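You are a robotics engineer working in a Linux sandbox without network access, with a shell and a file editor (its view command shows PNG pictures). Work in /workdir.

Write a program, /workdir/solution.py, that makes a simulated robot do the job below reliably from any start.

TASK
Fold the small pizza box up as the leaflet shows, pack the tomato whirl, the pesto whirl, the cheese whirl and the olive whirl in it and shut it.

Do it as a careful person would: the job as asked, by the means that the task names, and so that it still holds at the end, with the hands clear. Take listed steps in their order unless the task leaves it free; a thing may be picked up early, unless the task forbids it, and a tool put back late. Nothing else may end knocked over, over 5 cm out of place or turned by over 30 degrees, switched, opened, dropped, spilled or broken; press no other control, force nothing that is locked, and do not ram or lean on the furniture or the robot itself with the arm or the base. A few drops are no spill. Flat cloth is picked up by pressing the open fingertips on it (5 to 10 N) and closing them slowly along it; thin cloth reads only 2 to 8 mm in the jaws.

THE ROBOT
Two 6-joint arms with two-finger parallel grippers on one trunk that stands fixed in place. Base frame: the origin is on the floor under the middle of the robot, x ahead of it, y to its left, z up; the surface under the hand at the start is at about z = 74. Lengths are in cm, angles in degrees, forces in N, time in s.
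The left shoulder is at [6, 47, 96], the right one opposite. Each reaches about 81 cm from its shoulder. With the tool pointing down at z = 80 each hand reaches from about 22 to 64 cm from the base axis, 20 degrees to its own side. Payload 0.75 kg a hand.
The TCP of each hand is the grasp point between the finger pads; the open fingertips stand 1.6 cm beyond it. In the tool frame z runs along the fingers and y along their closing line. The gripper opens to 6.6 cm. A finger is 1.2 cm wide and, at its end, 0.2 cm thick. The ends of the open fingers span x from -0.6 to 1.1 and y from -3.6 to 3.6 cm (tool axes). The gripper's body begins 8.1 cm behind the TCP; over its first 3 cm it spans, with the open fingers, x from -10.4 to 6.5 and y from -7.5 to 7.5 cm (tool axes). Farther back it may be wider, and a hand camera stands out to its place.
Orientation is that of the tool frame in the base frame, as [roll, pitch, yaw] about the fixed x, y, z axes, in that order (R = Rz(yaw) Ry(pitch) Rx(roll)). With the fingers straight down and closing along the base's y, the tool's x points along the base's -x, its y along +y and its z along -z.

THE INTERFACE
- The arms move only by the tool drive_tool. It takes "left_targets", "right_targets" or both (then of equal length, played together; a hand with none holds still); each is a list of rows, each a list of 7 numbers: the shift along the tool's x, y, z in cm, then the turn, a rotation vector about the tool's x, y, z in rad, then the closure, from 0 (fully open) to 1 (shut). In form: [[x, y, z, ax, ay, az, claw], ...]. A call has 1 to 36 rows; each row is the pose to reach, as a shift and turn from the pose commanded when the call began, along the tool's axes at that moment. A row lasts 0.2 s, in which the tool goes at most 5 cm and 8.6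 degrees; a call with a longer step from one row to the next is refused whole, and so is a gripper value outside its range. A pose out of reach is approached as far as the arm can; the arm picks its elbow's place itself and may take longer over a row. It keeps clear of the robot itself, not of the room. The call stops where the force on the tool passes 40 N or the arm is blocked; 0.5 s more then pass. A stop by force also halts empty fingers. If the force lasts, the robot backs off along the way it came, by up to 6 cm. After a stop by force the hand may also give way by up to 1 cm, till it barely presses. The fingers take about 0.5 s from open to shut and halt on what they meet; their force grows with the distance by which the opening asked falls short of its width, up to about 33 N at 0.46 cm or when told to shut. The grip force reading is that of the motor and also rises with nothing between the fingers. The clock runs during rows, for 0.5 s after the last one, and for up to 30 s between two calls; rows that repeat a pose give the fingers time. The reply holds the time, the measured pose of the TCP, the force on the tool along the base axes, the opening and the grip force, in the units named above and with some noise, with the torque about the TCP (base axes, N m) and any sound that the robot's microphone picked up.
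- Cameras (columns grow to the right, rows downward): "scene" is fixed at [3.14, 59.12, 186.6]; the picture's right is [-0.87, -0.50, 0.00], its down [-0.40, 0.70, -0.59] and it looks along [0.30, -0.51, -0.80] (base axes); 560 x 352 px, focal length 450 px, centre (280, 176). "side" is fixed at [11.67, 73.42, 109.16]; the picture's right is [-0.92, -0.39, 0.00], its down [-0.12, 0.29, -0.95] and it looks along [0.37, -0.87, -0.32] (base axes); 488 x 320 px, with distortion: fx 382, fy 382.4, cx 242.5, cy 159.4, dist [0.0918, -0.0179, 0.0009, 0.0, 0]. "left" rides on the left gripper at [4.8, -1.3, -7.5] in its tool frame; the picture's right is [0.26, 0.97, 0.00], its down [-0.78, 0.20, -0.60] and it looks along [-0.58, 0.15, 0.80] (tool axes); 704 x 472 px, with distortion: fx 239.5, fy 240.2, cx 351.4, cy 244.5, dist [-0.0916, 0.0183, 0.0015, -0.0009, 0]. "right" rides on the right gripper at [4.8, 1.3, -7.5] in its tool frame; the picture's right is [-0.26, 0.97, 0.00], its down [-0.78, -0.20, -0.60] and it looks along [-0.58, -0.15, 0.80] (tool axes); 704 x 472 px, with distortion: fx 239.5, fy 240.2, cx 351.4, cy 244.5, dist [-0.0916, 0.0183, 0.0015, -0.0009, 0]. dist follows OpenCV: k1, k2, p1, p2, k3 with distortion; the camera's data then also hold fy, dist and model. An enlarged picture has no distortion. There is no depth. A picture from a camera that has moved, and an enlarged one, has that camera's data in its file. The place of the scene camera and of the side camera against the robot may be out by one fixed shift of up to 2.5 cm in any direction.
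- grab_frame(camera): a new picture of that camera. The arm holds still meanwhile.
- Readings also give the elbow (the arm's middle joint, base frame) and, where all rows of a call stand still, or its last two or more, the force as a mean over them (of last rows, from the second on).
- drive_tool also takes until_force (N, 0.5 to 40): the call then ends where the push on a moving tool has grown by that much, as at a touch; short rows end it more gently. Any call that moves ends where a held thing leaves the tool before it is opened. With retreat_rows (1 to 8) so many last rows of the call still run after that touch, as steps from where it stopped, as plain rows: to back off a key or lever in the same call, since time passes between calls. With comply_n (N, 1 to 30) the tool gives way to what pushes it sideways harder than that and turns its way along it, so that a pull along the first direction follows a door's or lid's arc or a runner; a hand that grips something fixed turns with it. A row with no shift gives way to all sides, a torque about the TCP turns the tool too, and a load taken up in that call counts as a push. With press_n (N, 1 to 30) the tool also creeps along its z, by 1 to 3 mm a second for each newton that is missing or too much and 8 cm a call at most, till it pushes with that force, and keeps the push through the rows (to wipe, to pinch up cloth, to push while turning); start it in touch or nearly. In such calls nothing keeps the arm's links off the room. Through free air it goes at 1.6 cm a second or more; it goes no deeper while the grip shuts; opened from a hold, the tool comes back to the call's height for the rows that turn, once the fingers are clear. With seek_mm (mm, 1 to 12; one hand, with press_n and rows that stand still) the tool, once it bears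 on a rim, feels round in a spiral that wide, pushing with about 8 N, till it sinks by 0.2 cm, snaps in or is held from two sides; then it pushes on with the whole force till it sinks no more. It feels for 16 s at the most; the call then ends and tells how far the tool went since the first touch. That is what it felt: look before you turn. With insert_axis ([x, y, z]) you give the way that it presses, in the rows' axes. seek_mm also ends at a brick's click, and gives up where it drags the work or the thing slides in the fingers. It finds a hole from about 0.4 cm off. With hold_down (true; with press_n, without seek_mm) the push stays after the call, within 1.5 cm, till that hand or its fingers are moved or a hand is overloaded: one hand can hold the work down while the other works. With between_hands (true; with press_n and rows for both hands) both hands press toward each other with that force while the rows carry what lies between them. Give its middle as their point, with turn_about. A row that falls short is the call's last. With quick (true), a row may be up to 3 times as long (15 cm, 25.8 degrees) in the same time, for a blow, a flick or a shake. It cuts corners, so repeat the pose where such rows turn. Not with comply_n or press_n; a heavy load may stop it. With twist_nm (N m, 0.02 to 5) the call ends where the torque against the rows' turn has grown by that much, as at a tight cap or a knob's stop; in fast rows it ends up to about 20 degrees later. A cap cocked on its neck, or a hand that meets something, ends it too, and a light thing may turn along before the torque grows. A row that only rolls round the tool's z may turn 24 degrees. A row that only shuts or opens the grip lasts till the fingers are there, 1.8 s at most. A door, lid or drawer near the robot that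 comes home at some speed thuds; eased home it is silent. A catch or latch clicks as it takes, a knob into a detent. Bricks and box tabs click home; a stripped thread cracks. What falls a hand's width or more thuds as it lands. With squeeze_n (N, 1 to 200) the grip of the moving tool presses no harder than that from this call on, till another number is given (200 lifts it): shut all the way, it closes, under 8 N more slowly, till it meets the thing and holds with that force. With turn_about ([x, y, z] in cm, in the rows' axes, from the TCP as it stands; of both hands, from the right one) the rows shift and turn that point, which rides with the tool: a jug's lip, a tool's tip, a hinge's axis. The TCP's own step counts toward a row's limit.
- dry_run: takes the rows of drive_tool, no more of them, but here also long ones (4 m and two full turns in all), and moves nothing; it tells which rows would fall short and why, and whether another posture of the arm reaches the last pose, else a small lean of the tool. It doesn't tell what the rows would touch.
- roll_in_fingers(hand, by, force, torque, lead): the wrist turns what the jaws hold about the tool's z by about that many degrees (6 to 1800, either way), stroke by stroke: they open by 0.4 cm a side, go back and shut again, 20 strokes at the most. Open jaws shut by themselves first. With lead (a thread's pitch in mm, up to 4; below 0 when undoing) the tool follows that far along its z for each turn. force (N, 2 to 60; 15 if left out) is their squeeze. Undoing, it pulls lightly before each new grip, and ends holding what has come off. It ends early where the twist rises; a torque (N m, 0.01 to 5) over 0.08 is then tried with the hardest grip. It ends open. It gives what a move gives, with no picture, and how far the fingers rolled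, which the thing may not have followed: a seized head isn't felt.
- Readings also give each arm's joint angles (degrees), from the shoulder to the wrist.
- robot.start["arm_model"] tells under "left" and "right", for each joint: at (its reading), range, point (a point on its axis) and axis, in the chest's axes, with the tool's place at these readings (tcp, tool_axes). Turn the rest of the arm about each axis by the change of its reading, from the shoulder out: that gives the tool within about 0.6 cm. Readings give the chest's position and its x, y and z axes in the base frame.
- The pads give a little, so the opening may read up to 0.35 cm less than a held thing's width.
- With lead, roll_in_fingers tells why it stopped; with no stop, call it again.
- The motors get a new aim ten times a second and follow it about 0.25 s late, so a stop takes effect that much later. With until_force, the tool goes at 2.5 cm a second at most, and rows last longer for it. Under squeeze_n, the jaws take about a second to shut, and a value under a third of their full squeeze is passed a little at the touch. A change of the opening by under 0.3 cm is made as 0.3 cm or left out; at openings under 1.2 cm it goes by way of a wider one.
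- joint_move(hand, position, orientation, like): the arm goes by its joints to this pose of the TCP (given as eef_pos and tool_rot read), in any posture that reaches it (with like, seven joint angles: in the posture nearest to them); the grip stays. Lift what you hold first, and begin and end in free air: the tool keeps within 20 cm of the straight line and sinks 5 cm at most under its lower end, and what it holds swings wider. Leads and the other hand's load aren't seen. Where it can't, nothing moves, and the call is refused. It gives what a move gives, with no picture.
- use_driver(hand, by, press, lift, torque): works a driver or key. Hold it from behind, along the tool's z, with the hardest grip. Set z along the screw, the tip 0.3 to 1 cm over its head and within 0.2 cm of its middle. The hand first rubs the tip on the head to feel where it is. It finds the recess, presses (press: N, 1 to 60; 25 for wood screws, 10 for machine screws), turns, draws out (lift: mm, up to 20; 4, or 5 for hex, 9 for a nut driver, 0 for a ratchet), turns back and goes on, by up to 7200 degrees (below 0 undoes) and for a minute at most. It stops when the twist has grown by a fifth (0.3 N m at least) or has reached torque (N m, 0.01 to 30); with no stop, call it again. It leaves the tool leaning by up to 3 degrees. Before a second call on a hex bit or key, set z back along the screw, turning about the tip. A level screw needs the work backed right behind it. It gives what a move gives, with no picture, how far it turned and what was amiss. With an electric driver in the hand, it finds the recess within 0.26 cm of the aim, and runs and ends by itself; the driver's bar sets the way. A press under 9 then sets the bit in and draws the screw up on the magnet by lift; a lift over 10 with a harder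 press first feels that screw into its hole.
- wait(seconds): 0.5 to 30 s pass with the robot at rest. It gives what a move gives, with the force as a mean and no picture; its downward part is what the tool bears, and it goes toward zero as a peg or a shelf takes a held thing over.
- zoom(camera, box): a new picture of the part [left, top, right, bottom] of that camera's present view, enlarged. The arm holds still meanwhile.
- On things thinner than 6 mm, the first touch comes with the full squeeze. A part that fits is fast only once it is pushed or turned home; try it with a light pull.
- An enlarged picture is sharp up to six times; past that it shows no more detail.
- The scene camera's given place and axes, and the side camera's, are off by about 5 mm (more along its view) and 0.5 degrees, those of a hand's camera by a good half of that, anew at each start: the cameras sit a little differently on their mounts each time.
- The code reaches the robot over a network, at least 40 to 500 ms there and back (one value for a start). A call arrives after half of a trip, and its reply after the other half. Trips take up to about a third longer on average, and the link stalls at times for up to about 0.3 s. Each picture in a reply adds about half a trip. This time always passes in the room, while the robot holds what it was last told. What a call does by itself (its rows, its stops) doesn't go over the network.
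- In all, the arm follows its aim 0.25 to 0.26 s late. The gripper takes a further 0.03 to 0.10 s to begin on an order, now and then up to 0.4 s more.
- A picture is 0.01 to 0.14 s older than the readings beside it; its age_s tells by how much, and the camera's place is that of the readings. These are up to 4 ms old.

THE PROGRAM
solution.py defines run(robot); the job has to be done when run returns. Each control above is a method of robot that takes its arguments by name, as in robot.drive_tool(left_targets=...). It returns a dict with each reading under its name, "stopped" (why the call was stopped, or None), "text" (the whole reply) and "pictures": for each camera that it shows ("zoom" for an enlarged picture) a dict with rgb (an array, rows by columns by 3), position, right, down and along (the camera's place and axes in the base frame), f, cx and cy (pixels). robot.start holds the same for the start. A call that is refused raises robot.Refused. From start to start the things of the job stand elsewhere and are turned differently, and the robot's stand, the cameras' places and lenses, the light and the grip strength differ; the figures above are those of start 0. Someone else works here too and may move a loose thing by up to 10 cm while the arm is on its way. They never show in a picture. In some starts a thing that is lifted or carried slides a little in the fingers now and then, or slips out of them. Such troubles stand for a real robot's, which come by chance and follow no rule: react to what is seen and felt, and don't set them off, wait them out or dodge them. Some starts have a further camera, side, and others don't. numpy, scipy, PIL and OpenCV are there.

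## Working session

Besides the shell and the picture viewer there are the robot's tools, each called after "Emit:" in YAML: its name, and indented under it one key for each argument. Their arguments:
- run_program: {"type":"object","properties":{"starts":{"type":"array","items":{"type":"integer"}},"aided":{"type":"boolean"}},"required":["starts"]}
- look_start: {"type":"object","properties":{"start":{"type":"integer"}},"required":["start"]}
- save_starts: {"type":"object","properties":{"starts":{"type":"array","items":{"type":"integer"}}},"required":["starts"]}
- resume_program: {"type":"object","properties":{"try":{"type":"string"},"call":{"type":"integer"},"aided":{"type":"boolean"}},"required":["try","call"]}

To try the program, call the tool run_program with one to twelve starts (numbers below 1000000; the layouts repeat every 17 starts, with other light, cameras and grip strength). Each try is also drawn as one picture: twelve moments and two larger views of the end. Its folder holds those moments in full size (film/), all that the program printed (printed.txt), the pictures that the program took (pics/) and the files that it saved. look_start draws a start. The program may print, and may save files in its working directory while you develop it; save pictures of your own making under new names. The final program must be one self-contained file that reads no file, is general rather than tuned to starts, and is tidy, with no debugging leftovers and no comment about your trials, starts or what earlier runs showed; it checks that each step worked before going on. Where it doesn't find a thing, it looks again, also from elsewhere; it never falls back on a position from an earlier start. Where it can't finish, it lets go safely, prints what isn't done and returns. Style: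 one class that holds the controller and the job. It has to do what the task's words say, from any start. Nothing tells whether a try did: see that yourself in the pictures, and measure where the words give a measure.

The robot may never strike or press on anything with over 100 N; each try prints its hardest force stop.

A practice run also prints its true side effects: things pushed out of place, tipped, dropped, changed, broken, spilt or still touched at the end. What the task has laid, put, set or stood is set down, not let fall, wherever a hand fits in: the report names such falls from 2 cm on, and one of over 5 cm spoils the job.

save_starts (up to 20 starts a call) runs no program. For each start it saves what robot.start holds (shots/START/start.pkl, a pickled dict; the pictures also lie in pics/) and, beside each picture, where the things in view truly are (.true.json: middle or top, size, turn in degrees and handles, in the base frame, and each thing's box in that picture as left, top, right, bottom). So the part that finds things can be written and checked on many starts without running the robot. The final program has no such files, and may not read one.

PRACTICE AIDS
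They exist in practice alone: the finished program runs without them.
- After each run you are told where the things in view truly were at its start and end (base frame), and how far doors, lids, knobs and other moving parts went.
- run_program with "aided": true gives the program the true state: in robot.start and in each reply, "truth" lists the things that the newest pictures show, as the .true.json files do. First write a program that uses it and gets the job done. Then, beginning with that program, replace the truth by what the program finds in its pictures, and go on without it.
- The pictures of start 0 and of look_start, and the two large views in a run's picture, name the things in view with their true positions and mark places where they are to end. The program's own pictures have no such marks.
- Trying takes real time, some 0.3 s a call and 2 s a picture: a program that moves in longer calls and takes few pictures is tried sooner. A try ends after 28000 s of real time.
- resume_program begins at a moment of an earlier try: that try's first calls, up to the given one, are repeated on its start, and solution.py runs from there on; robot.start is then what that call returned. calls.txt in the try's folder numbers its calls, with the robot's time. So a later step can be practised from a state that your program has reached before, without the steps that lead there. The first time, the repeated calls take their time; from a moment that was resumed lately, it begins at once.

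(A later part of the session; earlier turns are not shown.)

```bash
cd /workdir && cat p0_head.py p1_arm.py p2_box.py
```

```text
"""Fold the small pizza box as its leaflet shows, pack the four whirls in it and shut it.

Lengths are in cm, angles in degrees and forces in N. The box frame has its origin under the
middle of the base, x toward the right side wall, y toward the lid and z up.
"""
import re
from contextlib import suppress
from types import SimpleNamespace

import cv2
import numpy as np
from scipy.spatial import ConvexHull
from scipy.spatial.transform import Rotation

HANDS = ("left", "right")
UP = np.array([0.0, 0.0, 1.0])
DOWN = np.diag([-1.0, 1.0, -1.0])

# The gripper and the arm.
OPEN, HAND, REACH = 6.6, 21.6, 58.5
PARKING = {"left": (34, 36, 96), "right": (32, -28, 98)}
TIP = np.array([0.3, 0.0, 1.6])
FINGER = np.array([[1.56, 1.37, -1.4], [0.99, -0.02, 1.6], [-0.01, -0.03, 1.6], [-1.04, 0.23, -1.4]])
BODY = np.array([[0, 7.5, -8.1], [0, -7.5, -8.1], [6.5, 0, -7], [-10.4, 0, -8.1], [-6, 0, -8.1], [0, 0, -8.1]])
JOINTS = [0, 1, 3, 4, 5, 6]
STICTION = np.array([0.16, 1.08, 0.5, 0.18, 0.28, 0.2])
WEIGHT, WEIGHT_BEHIND = 9.5, 18.4
STIFFNESS = np.array([230.0, 205.0, 300.0, 36.0, 108.0, 36.0])

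# The blank: name, parent, a point of the crease, the way out from it, and the right half's outline.
CARD = 0.3
SPINE = [
    ("base", None, (0, 0), (0, 1), [(8.15, -8.65), (8.15, 8.65)]),
    ("front", "base", (0, -8.65), (0, -1), [(8.3, -8.65), (8.3, -13.75)]),
    ("top", "front", (0, -13.75), (0, -1), [(7.9, -13.75), (7.9, -14.5)]),
    ("inner", "top", (0, -14.5), (0, -1),
     [(7.9, -14.5), (7.6, -19.5), (6.2, -19.5), (6.1, -19.8), (2.9, -19.8), (2.8, -19.5)]),
    ("back", "base", (0, 8.65), (0, 1), [(8.15, 8.65), (8.15, 13.75)]),
    ("lid", "back", (0, 13.75), (0, 1), [(7.7, 13.75), (7.7, 14.35), (7.7, 29.3), (7.7, 30.05)]),
    ("flap", "lid", (0, 30.05), (0, 1), [(7.15, 30.05), (6.05, 34.35)]),
]
PAIRS = [
    ("side", "base", (8.15, 0), (1, 0), [(8.15, -8.33), (13.25, -8.33), (13.25, 8.33), (8.15, 8.33)]),
    ("front ear", "side", (10.8, -8.33), (0, -1),
     [(8.44, -8.33), (13.1, -8.33), (13.1, -12.4), (12.1, -14.35), (8.44, -14.35)]),
    ("back ear", "side", (10.8, 8.33), (0, 1),
     [(8.44, 8.33), (13.1, 8.33), (13.1, 12.15), (12.1, 14.15), (8.44, 14.15)]),
    ("wing", "lid", (7.7, 22), (1, 0),
     [(7.7, 14.35), (8.7, 14.6), (9.6, 15.35), (10.8, 16.8), (12, 19.1), (12, 27.75), (7.7, 29.3)]),
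]
SLOT = [(2.65, -8.33), (6.35, -8.33), (6.35, -7.87), (2.65, -7.87)]
SIDES = {"right": 1, "left": -1}

# The strip that becomes the front wall, and its shapes: flat, curled, raised, half up, sprung open and rolled in.
STRIP = ("front", "top", "inner")
SHAPES = [(0, 1, 1), (0, 4, 13), (14, 10, 20), (30, 12, 20), (43, 12, 20), (51, 48, 65), (90, 85, 95)]

# The whirls, the height at which the tray bears them, their places in the box and the way in.
WHIRL_RADIUS, WHIRL_HEIGHT, TRAY = 2.6, 2.2, 0.4
PLACES = [(2.3, 2.5), (-3.9, 2.5), (2.3, -3.7), (-3.9, -3.7)]
ENTRY = -135

# What is estimated: each arm's joint offsets, the box's place and turn, and the angle of each crease.
OFFSETS = {"left": slice(0, 6), "right": slice(6, 12)}
PLACE, TURN, FOLDS = slice(12, 15), slice(15, 18), slice(18, 33)


class Stuck(Exception):
    """A step could not be done."""


class PizzaBoxJob:
    def __init__(self, robot):
        self.robot = robot
        self.reading = robot.start
        self.table, self.tray, self.clicks = None, None, 0
        self.random = np.random.default_rng(0)
        self.state = np.zeros(FOLDS.stop)
        self.state[PLACE], self.state[TURN] = (40, 10, 74), (0, 0, 180)
        self.spread = np.diag(np.r_[[1.5, 1.5, 1.5, 2.5, 3, 3.5] * 2, 30, 30, 0.3, 0.1, 0.1, 90, [0.2] * 15] ** 2)
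        self.build_blank()
        self.arms = {hand: self.build_arm(hand) for hand in HANDS}
        for hand in HANDS:
            self.resume(hand)

    # ------------------------------------------------------------------ geometry

    @staticmethod
    def rot(axis, degrees=1.0):
        return cv2.Rodrigues(np.radians(np.asarray(axis, float) * degrees))[0]

    @staticmethod
    def rotvec(matrix):
        return Rotation.from_matrix(matrix).as_rotvec(degrees=True)

    @staticmethod
    def unit(vector):
        return vector / (np.linalg.norm(vector, axis=-1, keepdims=True) + 1e-9)

    @staticmethod
    def wrap(degrees):
        return (degrees + 180) % 360 - 180

    def pointing(self, yaw, lean=0.0, toward=0.0):
        """Fingers down and turned by yaw, then leant so that the tips point toward an azimuth."""
        return self.rot(self.rot(UP, toward) @ [0, -1, 0], lean) @ self.rot(UP, yaw) @ DOWN

    # ------------------------------------------------------------------ the arms

    def build_arm(self, hand):
        model = self.reading["arm_model"][hand]
        chest, axes = np.array(self.reading["chest position"]), np.array(self.reading["chest axes"])
        return SimpleNamespace(
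            zero=np.array(model["at"])[JOINTS],
            limits=np.array(model["range"])[JOINTS].T,
            points=np.array(model["point"])[JOINTS] @ axes + chest,
            axes=self.unit(np.array(model["axis"])[JOINTS] @ axes),
            tcp=np.array(model["tcp"]) @ axes + chest,
            frame=Rotation.from_matrix((np.array(model["tool_axes"]) @ axes).T).as_matrix(),
            gap=OPEN, mount=np.zeros(6), cast=None, held=None)

    def joints(self, hand):
        return np.array(self.reading[hand + "_joint angles"], float)[JOINTS]

    def forward(self, hand, joints):
        """The fingertips' middle, the tool's axes, and each joint's point and axis."""
        arm = self.arms[hand]
        turn, shift, points, axes = np.eye(3), np.zeros(3), [], []
        for point, axis, angle in zip(arm.points, arm.axes, joints - arm.zero):
            points.append(turn @ point + shift)
            axes.append(turn @ axis)
            turn = turn @ self.rot(axis, angle)
            shift = points[-1] - turn @ point
        frame = turn @ arm.frame
        return turn @ arm.tcp + shift + frame @ TIP, frame, np.array(points), np.array(axes)

    def eased(self, hand, tip, frame):
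        """The tool's axes, leant about the fingertips as far as it takes to keep the wrist in reach."""
        line = tip - self.arms[hand].points[1]
        length = np.linalg.norm(line)
        most = np.arccos(np.clip((length ** 2 + HAND ** 2 - REACH ** 2) / (2 * length * HAND), -1, 1))
        lean = np.degrees(np.arccos(frame[:, 2] @ line / length) - most)
        return self.rot(self.unit(np.cross(frame[:, 2], line)), max(lean, 0)) @ frame

    def inverse(self, hand, tip, frame, seed, margin=0.0):
        """The joint readings at which the hand truly has this pose, and by how much they miss it."""
        low, high = self.arms[hand].limits
        offsets, joints, frame = self.state[OFFSETS[hand]], np.array(seed, float), self.eased(hand, tip, frame)
        for _ in range(40):
            at, axes_now, points, axes = self.forward(hand, joints + offsets)
            error = np.r_[tip - at, 0.35 * self.rotvec(frame @ axes_now.T)]
            if np.abs(error).max() < 2e-3:
                break
            slope = np.c_[np.radians(np.cross(axes, at - points)), 0.35 * axes].T
            step = slope.T @ np.linalg.solve(slope @ slope.T + 1e-4 * np.eye(6), error)
            joints = np.clip(joints + step * min(1, 17 / np.abs(step).max()), low + margin, high - margin)
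        return joints, np.linalg.norm(error)

    def posture(self, hand, goal):
        """Joint angles for a pose, found afresh, and by how much they miss it."""
        arm = self.arms[hand]
        seed = np.array([0.0, 20, 70, 0, 85, 0])
        bearing = [np.degrees(np.arctan2(*(point - arm.points[0])[1::-1]))
                   for point in (self.forward(hand, seed)[0], goal.tip - HAND * goal.frame[:, 2])]
        seed[0] = np.sign(arm.axes[0, 2]) * self.wrap(bearing[1] - bearing[0])
        return min((self.inverse(hand, goal.tip, goal.frame, seed + [0, 0, 0, 0, 0, roll], 3) for roll in (0, 110, -110)),
                   key=lambda found: round(found[1], 1))

    def strain(self, hand, goals):
        """How awkward a path is: the worst miss, and else how near the wrist comes to the end of its roll."""
        joints, worst = self.posture(hand, goals[0])[0], 0
        for goal in goals:
            joints, miss = self.inverse(hand, goal.tip, goal.frame, joints, 3)
            worst = max(worst, 100 * miss + abs(joints[5]))
        return worst

    def pose(self, hand):
        """Where the fingertips' middle and the tool's axes truly are."""
        return self.forward(hand, self.joints(hand) + self.state[OFFSETS[hand]])[:2]

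    def opening(self, hand):
        return self.reading[hand + "_opening"]

    @staticmethod
    def goal(tip=None, frame=None, gap=None, push=(0, 0, 0), finger=0.0, rest=0):
        """A pose and opening to reach, the force to exert there at this place along the jaws, and rows to stay."""
        return SimpleNamespace(tip=tip, frame=frame, gap=gap, push=np.array(push, float), finger=finger, rest=rest)

    def lead(self, hand, joints, wrench=np.zeros(6)):
        """How far the soft joints must be told ahead to bear the hand and exert this force and torque."""
        tip, frame, points, axes = self.forward(hand, joints + self.state[OFFSETS[hand]])
        wrench = wrench + WEIGHT * np.r_[UP, np.cross(UP, WEIGHT_BEHIND * frame[:, 2])]
        return np.degrees(np.c_[np.cross(axes, tip - points), axes] @ wrench / 100 / STIFFNESS)

    def resume(self, hand):
        """Take up an arm that has been told to stay where it is."""
        arm = self.arms[hand]
        arm.aim, arm.sense, arm.load, arm.gain = self.joints(hand), np.zeros(6), np.zeros(6), 0.8
        tip, frame = self.forward(hand, arm.aim + 0.75 * self.lead(hand, arm.aim))[:2]
        arm.sent = tip - frame @ TIP, frame

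    def plan(self, hand, goals, step, turn, hold):
        """Rows of joint angles, with the lead that the soft and sticky joints need to get there."""
        arm = self.arms[hand]
        offsets = self.state[OFFSETS[hand]]
        joints, sense, load, gap = arm.aim, arm.sense, arm.load, arm.gap
        tip, frame = self.forward(hand, joints + offsets)[:2]
        rows, before = [], joints + self.lead(hand, joints, load)
        for goal in goals:
            end_tip = tip if goal.tip is None else np.array(goal.tip, float)
            end_frame = frame if goal.frame is None else goal.frame
            end_gap = gap if goal.gap is None else goal.gap
            swing = self.rotvec(end_frame @ frame.T)
            end_load = np.r_[goal.push, np.cross(end_frame[:, 1] * goal.finger, goal.push)]
            count = int(np.ceil(max(1, np.linalg.norm(end_tip - tip) / step, np.linalg.norm(swing) / turn,
                                    np.linalg.norm(end_load[:3] - load[:3]) / 5)))
            for part in np.arange(1, count + 1) / count:
                at = tip + part * (end_tip - tip)
                wrench = load + part * (end_load - load)
                reached, miss = self.inverse(hand, at, self.rot(swing, part) @ frame, joints)
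                if miss > 0.5:
                    raise Stuck(f"the {hand} hand can't reach {np.round(at, 1)}")
                lead = self.lead(hand, reached, wrench)
                sense = np.clip(sense + (reached + lead - before) / 0.15, -1, 1)
                joints, before = reached, reached + lead
                rows.append(SimpleNamespace(aim=joints, sense=sense, load=wrench, gap=gap + part * (end_gap - gap),
                                            joints=before + STICTION * sense))
            rows += rows[-1:] * goal.rest
            tip, frame, gap, load = end_tip, end_frame, end_gap, end_load
        rows += rows[-1:] * max(hold, int(gap != arm.gap))
        gaps = [arm.gap] + [row.gap for row in rows]
        return [SimpleNamespace(**{**vars(row), "gap": late}) for row, late in zip(rows, gaps)]

    def steps(self, hand, rows):
        """The tool poses to command for these rows, none too far from the one before."""
        queue, (last_tcp, last_frame) = [], self.arms[hand].sent
        for row in rows:
            tip, frame = self.forward(hand, row.joints)[:2]
            shift, swing = tip - frame @ TIP - last_tcp, self.rotvec(frame @ last_frame.T)
            count = int(np.ceil(max(1, np.linalg.norm(shift) / 4.8, np.linalg.norm(swing) / 8.3)))
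            for part in np.arange(1, count + 1) / count:
                queue.append((last_tcp + part * shift, self.rot(swing, part) @ last_frame, row))
            last_tcp, last_frame = queue[-1][:2]
        return queue

    def move(self, hand, *goals, step=2.5, turn=6.0, hold=0, carrying=False, **options):
        """Go through the goals. False if the hand was stopped on the way or lost what it was carrying."""
        arm = self.arms[hand]
        queue = self.steps(hand, self.plan(hand, goals, step, turn, hold))
        while queue:
            chunk, (origin, axes) = queue[:36], arm.sent
            rows = [np.r_[(tcp - origin) @ axes, np.radians(self.rotvec(axes.T @ frame)),
                          np.clip(1 - row.gap / OPEN, 0, 1)].tolist() for tcp, frame, row in chunk]
            self.reading = self.robot.drive_tool(**{hand + "_targets": rows}, **options)
            stopped = self.reading["stopped"]
            self.clicks += self.reading["text"].count("click")
            number = re.search(r"row (\d+)", stopped or "")
            done = min(int(number.group(1)), len(chunk)) if number else len(chunk)
            (tcp, frame, row), queue = chunk[done - 1], queue[done:]
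            arm.sent, arm.aim, arm.sense, arm.load, arm.gap = (tcp, frame), row.aim, row.sense, row.load, row.gap
            if stopped:
                self.resume(hand)
                if carrying or "left the tool" not in stopped:
                    return False
                queue = self.steps(hand, [row] + [entry[2] for entry in queue])
        return "out of reach" not in self.reading["text"]

    def go(self, hand, *goals, **options):
        if not self.move(hand, *goals, **options):
            raise Stuck(f"the {hand} hand was stopped")

    def settle(self, hand, goal, within=0.2):
        """Reach a pose in free air exactly, and learn what pose the arm was truly told."""
        arm, goals = self.arms[hand], []
        change = self.posture(hand, goal)[0] - arm.aim
        start, count = self.pose(hand)[0], int(abs(change[5]) / 60)
        for part in np.arange(1, count + 1) / (count + 1):
            midway = self.forward(hand, arm.aim + part * change + self.state[OFFSETS[hand]])[1]
            goals.append(self.goal(start + part * (goal.tip - start), midway))
        for _ in range(3):
            self.go(hand, *goals, self.goal(goal.tip, goal.frame, goal.gap), turn=8)
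            goals = []
            (aimed, aimed_frame), (now, now_frame) = (self.forward(hand, q)[:2] for q in (arm.aim, self.joints(hand)))
            miss, arm.aim = np.linalg.norm(now - aimed), self.joints(hand)
            if miss > 3:
                raise Stuck(f"the {hand} hand is held back")
            tcp, sent = arm.sent
            turned = self.rot(self.rotvec(now_frame @ aimed_frame.T), arm.gain) @ sent
            arm.sent = tcp + (sent - turned) @ TIP + arm.gain * (now - aimed), turned
            arm.gain = max(0.7 * arm.gain, 0.4)
            if miss < within:
                break

    def travel(self, hand, goal, within=0.6):
        """Go to a pose in free air, over whatever part of the box is in the way."""
        tip, card = self.pose(hand)[0], self.outline()
        near = np.linalg.norm((card[:, None] - np.linspace(tip, goal.tip, 12))[..., :2], axis=2).min(1) < 7
        clear = card[near, 2].max(initial=0) + 2.5
        if np.linalg.norm(goal.tip - tip) > 4:
            if tip[2] < clear - 0.5:
                self.go(hand, self.goal(np.r_[tip[:2], clear]))
            if goal.tip[2] < clear - 0.5:
                self.settle(hand, self.goal(np.r_[goal.tip[:2], clear], goal.frame, goal.gap), 3)
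        self.settle(hand, goal, within)

    def lift(self, hand, height=10):
        self.go(hand, self.goal(), self.goal(self.pose(hand)[0] + height * UP))

    def park(self, hand):
        place = np.array(PARKING[hand], float)
        if np.linalg.norm(self.pose(hand)[0] - place) > 3:
            self.travel(hand, self.goal(place, DOWN, OPEN), 3)

    def back_off(self, hand):
        """Open the jaws and draw the hand back and up."""
        tip, frame = self.pose(hand)
        self.arms[hand].gap = self.opening(hand)
        if tip[2] < self.outline()[:, 2].max() + 3:
            self.move(hand, self.goal(gap=min(self.opening(hand) + 2, OPEN), rest=3),
                      self.goal(tip + 5 * (UP - frame[:, 2])), step=1.5, squeeze_n=200)

    # ------------------------------------------------------------------ the box

    def build_blank(self):
        """The panels, a map of which one covers each spot of the flat blank, and points along their edges."""
        panels = [(name, parent, crease, out, np.array(half + [(-x, y) for x, y in half[::-1]], float))
                  for name, parent, crease, out, half in SPINE]
        for side, sign in SIDES.items():
            flip = np.array([sign, 1.0])
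            panels += [(f"{side} {name}", f"{side} side" if parent == "side" else parent, flip * crease, flip * out,
                        flip * outline) for name, parent, crease, out, outline in PAIRS]
        self.index = {panel[0]: i for i, panel in enumerate(panels)}
        self.parent = [self.index.get(panel[1], -1) for panel in panels]
        self.crease = np.array([[*panel[2], CARD / 2] for panel in panels])
        self.outward = np.array([[*panel[3], 0.0] for panel in panels])
        self.hinge = np.cross(self.outward, UP)
        self.carried = np.zeros((len(panels), len(panels)), bool)
        self.sheet = np.full((1200, 600), -1, np.int16)
        for i, panel in enumerate(panels):
            cv2.fillPoly(self.sheet, [np.round((panel[4] + [15, 22]) * 320).astype(np.int32)], i, shift=4)
            if i:
                self.carried[i] = self.carried[self.parent[i]]
                self.carried[i, i] = True
        loops = [(i, panel[4], 1) for i, panel in enumerate(panels)]
        loops += [(0, np.array(SLOT) * [sign, 1], -1) for sign in SIDES.values()]
        rows = []
        for i, corners, solid in loops:
            following = np.roll(corners, -1, 0)
            way = solid * np.sign(np.sum(corners[:, 0] * following[:, 1] - corners[:, 1] * following[:, 0]))
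            for start, end in zip(corners, following):
                length, along = np.linalg.norm(end - start), self.unit(end - start)
                out, count = way * np.array([along[1], -along[0]]), round(length / 0.7)
                for k in range(count):
                    point = start + (k + 0.5) / count * (end - start)
                    other = self.panel_at(point + 0.08 * out)
                    fold = -1 if other < 0 else other if self.parent[other] == i else i if self.parent[i] == other else -1
                    rows.append([i, fold, *point, 0, *along, 0, *out, 0, length / count])
        rows = np.array(rows)
        self.rim = SimpleNamespace(panel=rows[:, 0].astype(int), fold=rows[:, 1].astype(int), point=rows[:, 2:5],
                                   along=rows[:, 5:8], out=rows[:, 8:11], length=rows[:, 11])

    def panel_at(self, flat):
        cell = np.clip(np.round((flat[..., :2] + [15, 22]) * 20), 0, [599, 1199]).astype(int)
        return self.sheet[cell[..., 1], cell[..., 0]]

    def panel_frames(self, state):
        """The turn and shift that take each panel from the flat blank to its place in the room."""
        roll, pitch, yaw = state[TURN]
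        turns, shifts = [self.rot([roll, pitch, 0]) @ self.rot(UP, yaw)], [state[PLACE]]
        for i, angle in list(enumerate(state[FOLDS]))[1:]:
            parent = self.parent[i]
            turns.append(turns[parent] @ self.rot(self.hinge[i], angle))
            shifts.append(shifts[parent] + (turns[parent] - turns[i]) @ self.crease[i])
        return np.array(turns), np.array(shifts)

    def outline(self):
        """Points along the edges of all panels, in the room."""
        turns, shifts = self.panel_frames(self.state)
        return np.einsum("nij,nj->ni", turns[self.rim.panel], self.rim.point) + shifts[self.rim.panel]

    @property
    def yaw(self):
        return self.state[TURN][2]

    def way(self, x, y, z=0.0):
        """A direction of the box frame in the room."""
        return self.rot(UP, self.yaw) @ [x, y, z]

    def spot(self, x, y, z=0.0):
        """A point of the box frame in the room."""
        return self.state[PLACE] + self.way(x, y, z)

    def in_box(self, point):
        """A point of the room in the box frame."""
        return (point - self.state[PLACE]) @ self.rot(UP, self.yaw)

    def placed(self, name, flat, angles=()):
        """Where a point of a panel is, and how the panel is turned, were these creases at these angles."""
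        state = self.state.copy()
        for crease, angle in dict(angles).items():
            state[FOLDS.start + self.index[crease]] = angle
        turns, shifts = self.panel_frames(state)
        turn = turns[self.index[name]]
        return turn @ [*flat, CARD / 2] + shifts[self.index[name]], turn

    def angle(self, *names):
        return sum(self.state[FOLDS][self.index[name]] for name in names)

    def expect(self, name, angle, doubt):
        """Forget what was seen of a crease."""
        i = FOLDS.start + self.index[name]
        self.state[i] = angle
        self.spread[i], self.spread[:, i] = 0, 0
        self.spread[i, i] = doubt ** 2

    def disturb(self, shift=1.0, turn=4.0, folds=0.7):
        """Allow for the box having been touched."""
        folds = folds * np.where(self.state[FOLDS][1:] > 5, 1, 0.2)
        self.spread += np.diag(np.r_[np.zeros(12), shift, shift, 0, 0, 0, turn, 0, folds] ** 2)
```

```bash
cd /workdir && cat p3_see.py
```

```text
    # ------------------------------------------------------------------ seeing

    def take(self, hand):
        """A new picture of a hand's camera."""
        return self.prepare(hand, self.robot.grab_frame(camera=hand)["pictures"][hand])

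    def prepare(self, hand, picture):
        """A picture's colours and its camera's place on the tool."""
        joints = self.joints(hand)
        tip, frame = self.forward(hand, joints)[:2]
        axes = Rotation.from_matrix(np.array([picture[key] for key in ("right", "down", "along")]).T).as_matrix()
        logs = np.log(cv2.GaussianBlur(picture["rgb"].astype(np.float32), (0, 0), 0.7) + 6)
        view = SimpleNamespace(
            hand=hand, joints=joints, rgb=picture["rgb"], gap=self.opening(hand), size=np.array(logs.shape[1::-1]),
            seat=(np.array(picture["position"]) - tip) @ frame + TIP, sight=frame.T @ axes,
            focal=np.array([picture["f"], picture.get("fy") or picture["f"]]),
            centre=np.array([picture["cx"], picture["cy"]], float),
            lens=np.zeros(5) if picture.get("dist") is None else np.array(picture["dist"], float),
            light=logs.mean(2), warm=logs[..., 0] - logs[..., 2])
        arm = self.arms[hand]
        if arm.cast is None:
            arm.cast = np.clip(np.median(view.warm[-60:, np.r_[:90, -90:0]]), -0.15, 0.15)
        view.warm -= arm.cast
        view.card = np.clip((view.warm - np.interp(view.light, np.log([190, 230]), [0.12, 0.03])) / 0.1, 0, 1)
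        view.fingers = self.own_fingers(view)
        view.free = 1 - cv2.dilate(self.dark_parts(view) | view.fingers, np.ones((7, 7)))
        view.layers = np.dstack([view.light, view.warm, view.card, view.free]).astype(np.float32)
        return view

    @staticmethod
    def dark_parts(view):
        """Broad, dark and colourless patches: the arms and the tray."""
        dark = ((np.abs(cv2.blur(view.warm, (3, 3))) < 0.17) & (view.light < np.log(95))).astype(np.uint8)
        dark = cv2.morphologyEx(dark, cv2.MORPH_OPEN, np.ones((3, 3)))
        dark = cv2.morphologyEx(dark, cv2.MORPH_CLOSE, np.ones((5, 5)))
        count, patches = cv2.connectedComponents(dark)
        broad = np.zeros(count, np.uint8)
        broad[np.unique(patches[cv2.morphologyEx(dark, cv2.MORPH_OPEN, np.ones((15, 15))) > 0])] = 1
        return broad[patches]

    def own_fingers(self, view):
        mask = np.zeros(view.light.shape, np.uint8)
        camera = self.on_tool(view, self.arms[view.hand].mount)
        for sign in (1, -1):
            outer, first, second, inner = self.project(view, camera, (FINGER + [0, view.gap / 2, 0]) * [1, sign, 1])
            wedge = [first + 700 * self.unit(outer - first), first, second, second + 700 * self.unit(inner - second)]
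            cv2.fillConvexPoly(mask, np.round(wedge).astype(np.int32), 1)
        held = self.arms[view.hand].held
        if held is not None:
            cv2.fillConvexPoly(mask, cv2.convexHull(np.round(self.project(view, camera, held)).astype(np.int32)), 1)
        return mask

    def on_tool(self, view, mount):
        return view.seat + mount[:3], self.rot(mount[3:]) @ view.sight

    def camera(self, view, state):
        """Where the camera truly was, its axes, and the points and axes of the joints that carried it."""
        tip, frame, points, axes = self.forward(view.hand, view.joints + state[OFFSETS[view.hand]])
        seat, sight = self.on_tool(view, self.arms[view.hand].mount)
        return tip + frame @ (seat - TIP), frame @ sight, points, axes

    @staticmethod
    def project(view, camera, points):
        local = (points - camera[0]) @ camera[1]
        depth = np.maximum(local[..., 2], 0.05)
        x, y = local[..., 0] / depth, local[..., 1] / depth
        k1, k2, p1, p2, k3 = view.lens
        r = np.minimum(x * x + y * y, 6)
        bent = [x * k + 2 * p1 * x * y + p2 * (r + 2 * x * x), y * k + p1 * (r + 2 * y * y) + 2 * p2 * x * y]
        return np.stack(bent, -1) * view.focal + view.centre

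    @staticmethod
    def sample(layer, pixels):
        pixels = np.clip(pixels, -9, 9999).astype(np.float32)
        return cv2.remap(layer, pixels[..., 0], pixels[..., 1], cv2.INTER_LINEAR)

    def find_mount(self, view):
        """How the camera sits on the hand, from the outlines of the two open fingers."""
        points, tangents = [], []
        for sign in (1, -1):
            corners = (FINGER + [0, view.gap / 2, 0]) * [1, sign, 1]
            for start, end, count in zip(corners, corners[1:], (10, 4, 10)):
                points += [start + (k + 1) / (count + 1) * (end - start) for k in range(count)]
                tangents += [sign * (end - start)] * count
        points, tangents = np.array(points), np.array(tangents)
        grey, doubt, best = np.exp(view.light), np.array([0.35, 0.35, 0.45, 0.3, 0.3, 0.3]), (-1, None)
        for attempt in range(8):
            mount = self.random.normal(0, doubt) * (attempt > 0)
            for reach in (20, 14, 8, 5, 3, 2):
                pixels = self.project(view, self.on_tool(view, mount), points)
                along = self.unit(self.project(view, self.on_tool(view, mount), points + 0.01 * tangents) - pixels)
                normal, steps = along[:, ::-1] * [-1, 1], np.arange(-reach, reach + 0.1, 0.25)
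                profile = self.sample(grey, pixels[:, None] + steps[:, None] * normal[:, None])
                rise = (profile[:, 4:] - profile[:, :-4]) / (profile[:, :-4] + 20)
                miss, strength = steps[2:-2][rise.argmax(1)], np.clip(rise.max(1) / 0.15, 0, 1)
                slope = np.array([((self.project(view, self.on_tool(view, mount + 0.01 * unit), points) - pixels)
                                   * normal).sum(1) * 100 for unit in np.eye(6)]).T
                step = np.zeros(6)
                for _ in range(4):
                    weight = strength / (1 + ((slope @ step - miss) / (0.3 * reach)) ** 2)
                    step = np.linalg.solve(slope.T @ (slope * weight[:, None]) + np.diag(doubt ** -2),
                                           slope.T @ (weight * miss) - mount / doubt ** 2)
                mount = mount + step
            best = max(best, (weight.mean(), mount), key=lambda fit: fit[0])
        return best

    def edges(self, view, state, panels, reach):
        """Where these panels' edges should show, and how much like an edge the picture is across each."""
        rim, camera = self.rim, self.camera(view, state)
        turns, shifts = self.panel_frames(state)
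        eye = np.einsum("pij,pi->pj", turns, camera[0] - shifts)
        face = CARD * (eye[:, 2] > CARD / 2)
        fold = np.where(rim.fold >= 0, state[FOLDS][rim.fold], 0)
        i = np.flatnonzero(panels[rim.panel] & ((rim.fold < 0) | (fold > 25)))
        own = rim.panel[i]
        inset = face[own] / 2 * np.tan(np.radians(np.clip(fold[i], 0, 130)) / 2)
        flat = rim.point[i] + face[own, None] * UP - inset[:, None] * rim.out[i]
        points = np.einsum("nij,nj->ni", turns[own], flat) + shifts[own]
        pixels = self.project(view, camera, points)
        local = (points[None] - shifts[:, None]) @ turns - eye[:, None]
        part = (face - eye[:, 2])[:, None] / (local[..., 2] + 1e-9)
        hidden = self.panel_at(eye[:, None] + part[..., None] * local) == np.arange(len(turns))[:, None]
        hidden &= (part > 0) & ((1 - part) * np.linalg.norm(points - camera[0], axis=1) > 0.25)
        shown = ~hidden.any(0) & ((pixels > 4) & (pixels < view.size - 5)).all(1)
        if shown.sum() < 2:
            return None
        i, own, points, pixels = i[shown], own[shown], points[shown], pixels[shown]
        moves = np.stack([self.project(view, camera, points + 0.01 * unit) - pixels for unit in np.eye(3)], 2) * 100
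        along = np.einsum("nij,njk,nk->ni", moves, turns[own], rim.along[i]) * rim.length[i, None]
        normal = self.unit(along)[:, ::-1] * [1, -1]
        slope = np.einsum("ni,nij->nj", normal, moves)
        outward = np.sign(np.einsum("nj,njk,nk->n", slope, turns[own], rim.out[i]))[:, None]
        normal, slope, steps = normal * outward, slope * outward, np.arange(-reach - 3, reach + 4)
        line = pixels[:, None] + steps[:, None] * normal[:, None]
        profile = sum(self.sample(view.layers, line + k * along[:, None]) for k in (-0.3, 0, 0.3)) / 3
        change = np.linalg.norm(profile[:, 2:, :2] - profile[:, :-2, :2], axis=2) / 0.1
        middle = change[:, 2:-2]
        peak = np.clip(middle / (np.maximum(change[:, 1:-3], change[:, 3:-1]) + 1e-6), 0, 1) ** 4
        free = np.minimum(profile[:, :-6, 3], profile[:, 6:, 3]) > 0.99
        like = middle ** 2 / (1 + middle ** 2) * peak * (0.1 + 0.9 * profile[:, :-6, 2]) * free
        return SimpleNamespace(own=own, points=points, pixels=pixels, slope=slope, like=like, steps=steps[3:-3],
                               weight=np.clip(np.linalg.norm(along, axis=1) / 10, 0, 1), free=free[:, reach],
                               crease=rim.fold[i] >= 0, camera=camera, turns=turns, shifts=shifts)

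    def agreement(self, view, state, panels, blur=1.5):
        """The evidence for these panels being there, and how much of their edges is in view."""
        edges = self.edges(view, state, panels, int(2 * blur) + 1)
        if edges is None:
            return 0.0, 0.0
        found = (edges.like * np.exp(-0.5 * (edges.steps / blur) ** 2)).max(1)
        weight = edges.weight * edges.free * np.where(edges.crease, 0.3, 1)
        return (weight * (found - 0.3)).sum(), weight.sum()

    def refine(self, view, state, panels, blurs):
        """Pull the model's edges onto the picture's, against what was known before."""
        prior = information = np.linalg.inv(self.spread)
        for blur in blurs:
            edges = self.edges(view, state, panels, int(2.5 * blur) + 1)
            if edges is None:
                break
            odds = edges.like * np.exp(-0.5 * (edges.steps / blur) ** 2)
            total = odds.sum(1) + 1e-9
            miss = odds @ edges.steps / total
            scatter = odds @ edges.steps ** 2 / total - miss ** 2
            weight = 0.3 * edges.weight * total / (total + 0.3) / (scatter + 0.15 * blur ** 2 + 1)

            def swing(pivots, axes):
                arms = np.cross(edges.points[:, None] - pivots, edges.slope[:, None])
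                return np.radians((arms * axes).sum(2))

            creases = np.einsum("pij,pj->pi", edges.turns, self.crease) + edges.shifts
            hinges = np.einsum("pij,pj->pi", edges.turns, self.hinge)
            slope = np.zeros((len(miss), len(state)))
            slope[:, OFFSETS[view.hand]] = -swing(*edges.camera[2:])
            slope[:, PLACE] = edges.slope
            slope[:, TURN] = swing(state[PLACE], np.eye(3))
            slope[:, FOLDS] = swing(creases, hinges) * self.carried[edges.own]
            step = np.zeros(len(state))
            for _ in range(3):
                robust = weight / (1 + ((slope @ step - miss) / (blur + 0.5)) ** 2)
                information = slope.T @ (slope * robust[:, None]) + prior
                step = np.linalg.solve(information, slope.T @ (robust * miss) + prior @ (self.state - state))
            state = state + step
        return state, information

    def surprise(self, state):
        change = state - self.state
        return change @ np.linalg.solve(self.spread, change)

    def fit(self, view, starts=()):
        """The state that best explains a picture, how sure it is, and the evidence for it."""
        doubts = np.sqrt(np.diag(self.spread)[FOLDS])
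        loose = doubts > 6
        firm = ~self.carried[:, loose].any(1)
        everything = np.ones(len(loose), bool)
        if not len(starts):
            root = np.linalg.cholesky(self.spread)
            starts = [self.state + root @ self.random.normal(0, 1.2, len(root)) * (k > 0) for k in range(8)]
        fits = []
        for k, start in enumerate(starts):
            start = np.r_[start[:FOLDS.start], self.state[FOLDS]]
            state = self.refine(view, start, firm, (16, 12, 9, 6, 4, 3, 2))[0]
            evidence, amount = self.agreement(view, state, firm)
            fits.append((evidence - 0.3 * self.surprise(state), state))
            if k >= 1 and max(fit[0] for fit in fits) > max(0.45 * amount, 25):
                break
        state = max(fits, key=lambda fit: fit[0])[1]
        for _ in range(2 if loose.sum() > 1 else 1):
            for i in np.flatnonzero(loose):
                later = loose & self.carried[:, i] & (np.arange(len(loose)) != i)
                panels = self.carried[:, i] & ~self.carried[:, later].any(1)
                mean = self.state[FOLDS][i]
                angles = np.arange(0, min(mean + 4 * doubts[i], 180), 2.5)
                scores = []
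                for angle in angles:
                    state[FOLDS.start + i] = angle
                    odd = np.log1p(((angle - mean) / doubts[i]) ** 2)
                    scores.append(self.agreement(view, state, panels, 2.5)[0] - 0.5 * odd)
                state[FOLDS.start + i] = angles[np.argmax(scores)]
        state, information = self.refine(view, state, everything, (3, 2.5, 2, 1.5, 1.2))
        evidence, amount = self.agreement(view, state, everything)
        return SimpleNamespace(state=state, spread=np.linalg.inv(information), evidence=evidence, amount=amount)

    def candidates(self, view, reach, swing):
        """Likely places of the box around the expected one, by the card's colour in and around its outline."""
        upright = np.r_[self.state[:12], 0, 0, self.state[PLACE][2], 0, 0, 0, self.state[FOLDS]]
        turns, shifts = self.panel_frames(upright)
        rim, pick = self.rim, np.flatnonzero(self.rim.fold < 0)[::3]
        points, signs = [], []
        for offset in (-1.2, 1.2):
            flat, own = rim.point[pick] + offset * rim.out[pick], rim.panel[pick]
            placed = np.einsum("nij,nj->ni", turns[own], flat) + shifts[own]
            keep = (self.panel_at(flat) < 0) & (placed[:, 2] < shifts[0][2] + 1) if offset > 0 else own >= 0
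            points.append(placed[keep])
            signs.append(np.full(keep.sum(), -np.sign(offset) / max(keep.sum(), 1)))
        points, signs = np.vstack(points), np.concatenate(signs)
        card = view.card * np.clip((0.95 - view.warm) / 0.15, 0, 1)
        layer = cv2.GaussianBlur(((2 * card - 1) * view.free).astype(np.float32), (0, 0), 3)
        grid = np.arange(-reach, reach + 0.1, 1.5)
        places = np.stack(np.meshgrid(grid, grid, [0.0]), -1).reshape(-1, 3) + [*self.state[PLACE][:2], 0]
        camera, found = self.camera(view, self.state), []
        for yaw in self.yaw + np.arange(-swing, swing + 0.1, 6):
            pixels = self.project(view, camera, points @ self.rot(UP, yaw).T + places[:, None])
            scores = self.sample(layer, pixels) @ signs
            found.append((scores.max(), *places[scores.argmax(), :2], yaw))
        starts = []
        for _, x, y, yaw in sorted(found, reverse=True)[:8]:
            starts.append(self.state.copy())
            starts[-1][[PLACE.start, PLACE.start + 1, TURN.stop - 1]] = x, y, yaw
        return starts

    def locate(self, view, shapes=(), reach=12, swing=36):
        """Update the estimate from a picture, trying these shapes of the strip. False if the box isn't found."""
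        self.spread[OFFSETS[view.hand], OFFSETS[view.hand]] += np.diag([0.1, 0.1, 0.15, 0.3, 0.3, 0.2]) ** 2
        self.disturb(0.05, 0.2, 0.1)
        fits = []
        for shape in shapes or [()]:
            for name, angle in zip(STRIP, shape):
                self.expect(name, angle, 5.5)
            fits.append(self.fit(view))
        best = max(fits, key=lambda fit: fit.evidence)
        if best.evidence < max(0.35 * best.amount, 15):
            known = self.spread.copy()
            self.disturb(0.7 * reach, 0.6 * swing)
            moved = self.fit(view, self.candidates(view, reach, swing))
            best, self.spread = moved if moved.evidence > best.evidence + 6 else best, known
        if best.evidence < max(0.15 * best.amount, 8):
            return False
        self.state, self.spread = best.state, best.spread
        self.state[FOLDS] = np.maximum(self.state[FOLDS], -0.5)
        return True

    def look(self, hand, shapes=()):
        if not self.locate(self.take(hand), shapes):
            raise Stuck("the box isn't where it was expected")

    def overlook(self, hand, x, y):
        """A picture from high above a point, with the camera looking nearly straight down."""
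        self.travel(hand, self.goal(np.array([x, y, self.state[PLACE][2] + 25]), self.pointing(0, 25, 180), OPEN), 3)
        return self.take(hand)

    def find_box(self):
        """Look for the box from one place after another, and give the picture that shows it."""
        for x, y in ((36, 14), (44, 24), (32, 28), (44, 6)):
            view = self.overlook("left", x, y)
            if self.locate(view, reach=27, swing=177):
                return view
        raise Stuck("the box isn't to be seen")

    def find_table(self, views):
        """The edges of the table around the blank, as outward normals and distances from the origin."""
        points = []
        for view in views:
            plane, logs, shown = self.from_above(view, self.state[PLACE], 40, self.state[PLACE][2], 0.5)
            top = (logs[..., 0] - logs[..., 2] - self.arms[view.hand].cast < -0.15) & shown
            top = cv2.morphologyEx(top.astype(np.uint8), cv2.MORPH_OPEN, np.ones((5, 5)))
            blank = cv2.dilate((self.panel_at(self.in_box(plane)) >= 0).astype(np.uint8), np.ones((7, 7)))
            patches = cv2.connectedComponents(top | blank)[1]
            points.append(plane[(patches == patches[80, 80]) & (top > 0)])
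        self.table = ConvexHull(np.vstack(points + [self.outline()])[:, :2]).equations

    def find_things(self):
        """Calibrate both cameras, and find the blank, the table and the tray."""
        for hand in HANDS:
            self.arms[hand].mount = self.find_mount(self.take(hand))[1]
        first = self.take("left")
        self.locate(first, reach=27, swing=177)
        self.tray = np.mean([whirl.top for whirl in self.loose_whirls(len(PLACES))], 0)
        self.find_table([first, self.find_box()])

    def from_above(self, view, middle, reach, height, pitch):
        """A picture laid on a level plane: the plane's points, their log colours, and which ones are in view."""
        grid = np.arange(-reach, reach + 0.01, pitch)
        plane = np.stack(np.broadcast_arrays(middle[0] + grid[:, None], middle[1] + grid, height), -1)
        pixels = self.project(view, self.camera(view, self.state), plane)
        logs = np.log(self.sample(cv2.GaussianBlur(view.rgb.astype(np.float32), (0, 0), 0.7), pixels) + 6)
        return plane, logs, self.sample(1.0 - view.fingers, pixels) > 0.99

    def whirls(self, view, middle, reach):
        """The whirls around a point, best first: round, golden things with a rim and a spiral."""
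        plane, logs, shown = self.from_above(view, middle, reach + 4, self.state[PLACE][2] + TRAY + WHIRL_HEIGHT, 0.15)
        shown = cv2.erode(shown.astype(np.float32), np.ones((5, 5)))
        x, y = np.mgrid[-28:29, -28:29] * 0.15
        radius, bearing = np.hypot(x, y), np.arctan2(y, x)

        def mean(layer, low, high, wave=1):
            ring = (radius >= low) & (radius < high)
            return (cv2.filter2D(layer * shown, -1, ring * wave / ring.sum())
                    / np.maximum(cv2.filter2D(shown, -1, ring / ring.sum()), 0.7))

        down, across = np.gradient(cv2.GaussianBlur(logs, (0, 0), 0.7), axis=(0, 1))
        energy = (down ** 2 + across ** 2).sum(2) + 0.04 ** 2
        straight, slanted = (down ** 2 - across ** 2).sum(2) / energy, 2 * (down * across).sum(2) / energy
        spiral, rim = (mean(straight, low, high, np.cos(2 * bearing)) + mean(slanted, low, high, np.sin(2 * bearing))
                       for low, high in ((0.6, 2.2), (2.3, 2.9)))
        golden = np.clip(logs[..., :2].mean(2) - logs[..., 2] - 0.7 * self.arms[view.hand].cast, 0, 1)
        inner = mean(golden, 0, 2.5)
        score = (0.4 * spiral + 0.6 * rim + 0.5 * (inner - mean(golden, 3.4, 4.2))) * np.clip(inner / 0.4, 0, 1)
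        found = []
        peaks = (score == cv2.dilate(score, np.ones((41, 41)))) & (score > 0.55)
        for i, j in np.argwhere(peaks[26:-26, 26:-26]) + 26:
            colours = logs[i - 11:i + 12, j - 11:j + 12].mean((0, 1))
            weight = np.maximum(score[i - 2:i + 3, j - 2:j + 3] - 0.9 * score[i, j], 0)[..., None]
            found.append(SimpleNamespace(top=(plane[i - 2:i + 3, j - 2:j + 3] * weight).sum((0, 1)) / weight.sum(), score=score[i, j],
                                         red=colours[0] - colours[1], light=colours[:2].mean()))
        return sorted(found, key=lambda whirl: -whirl.score)
```

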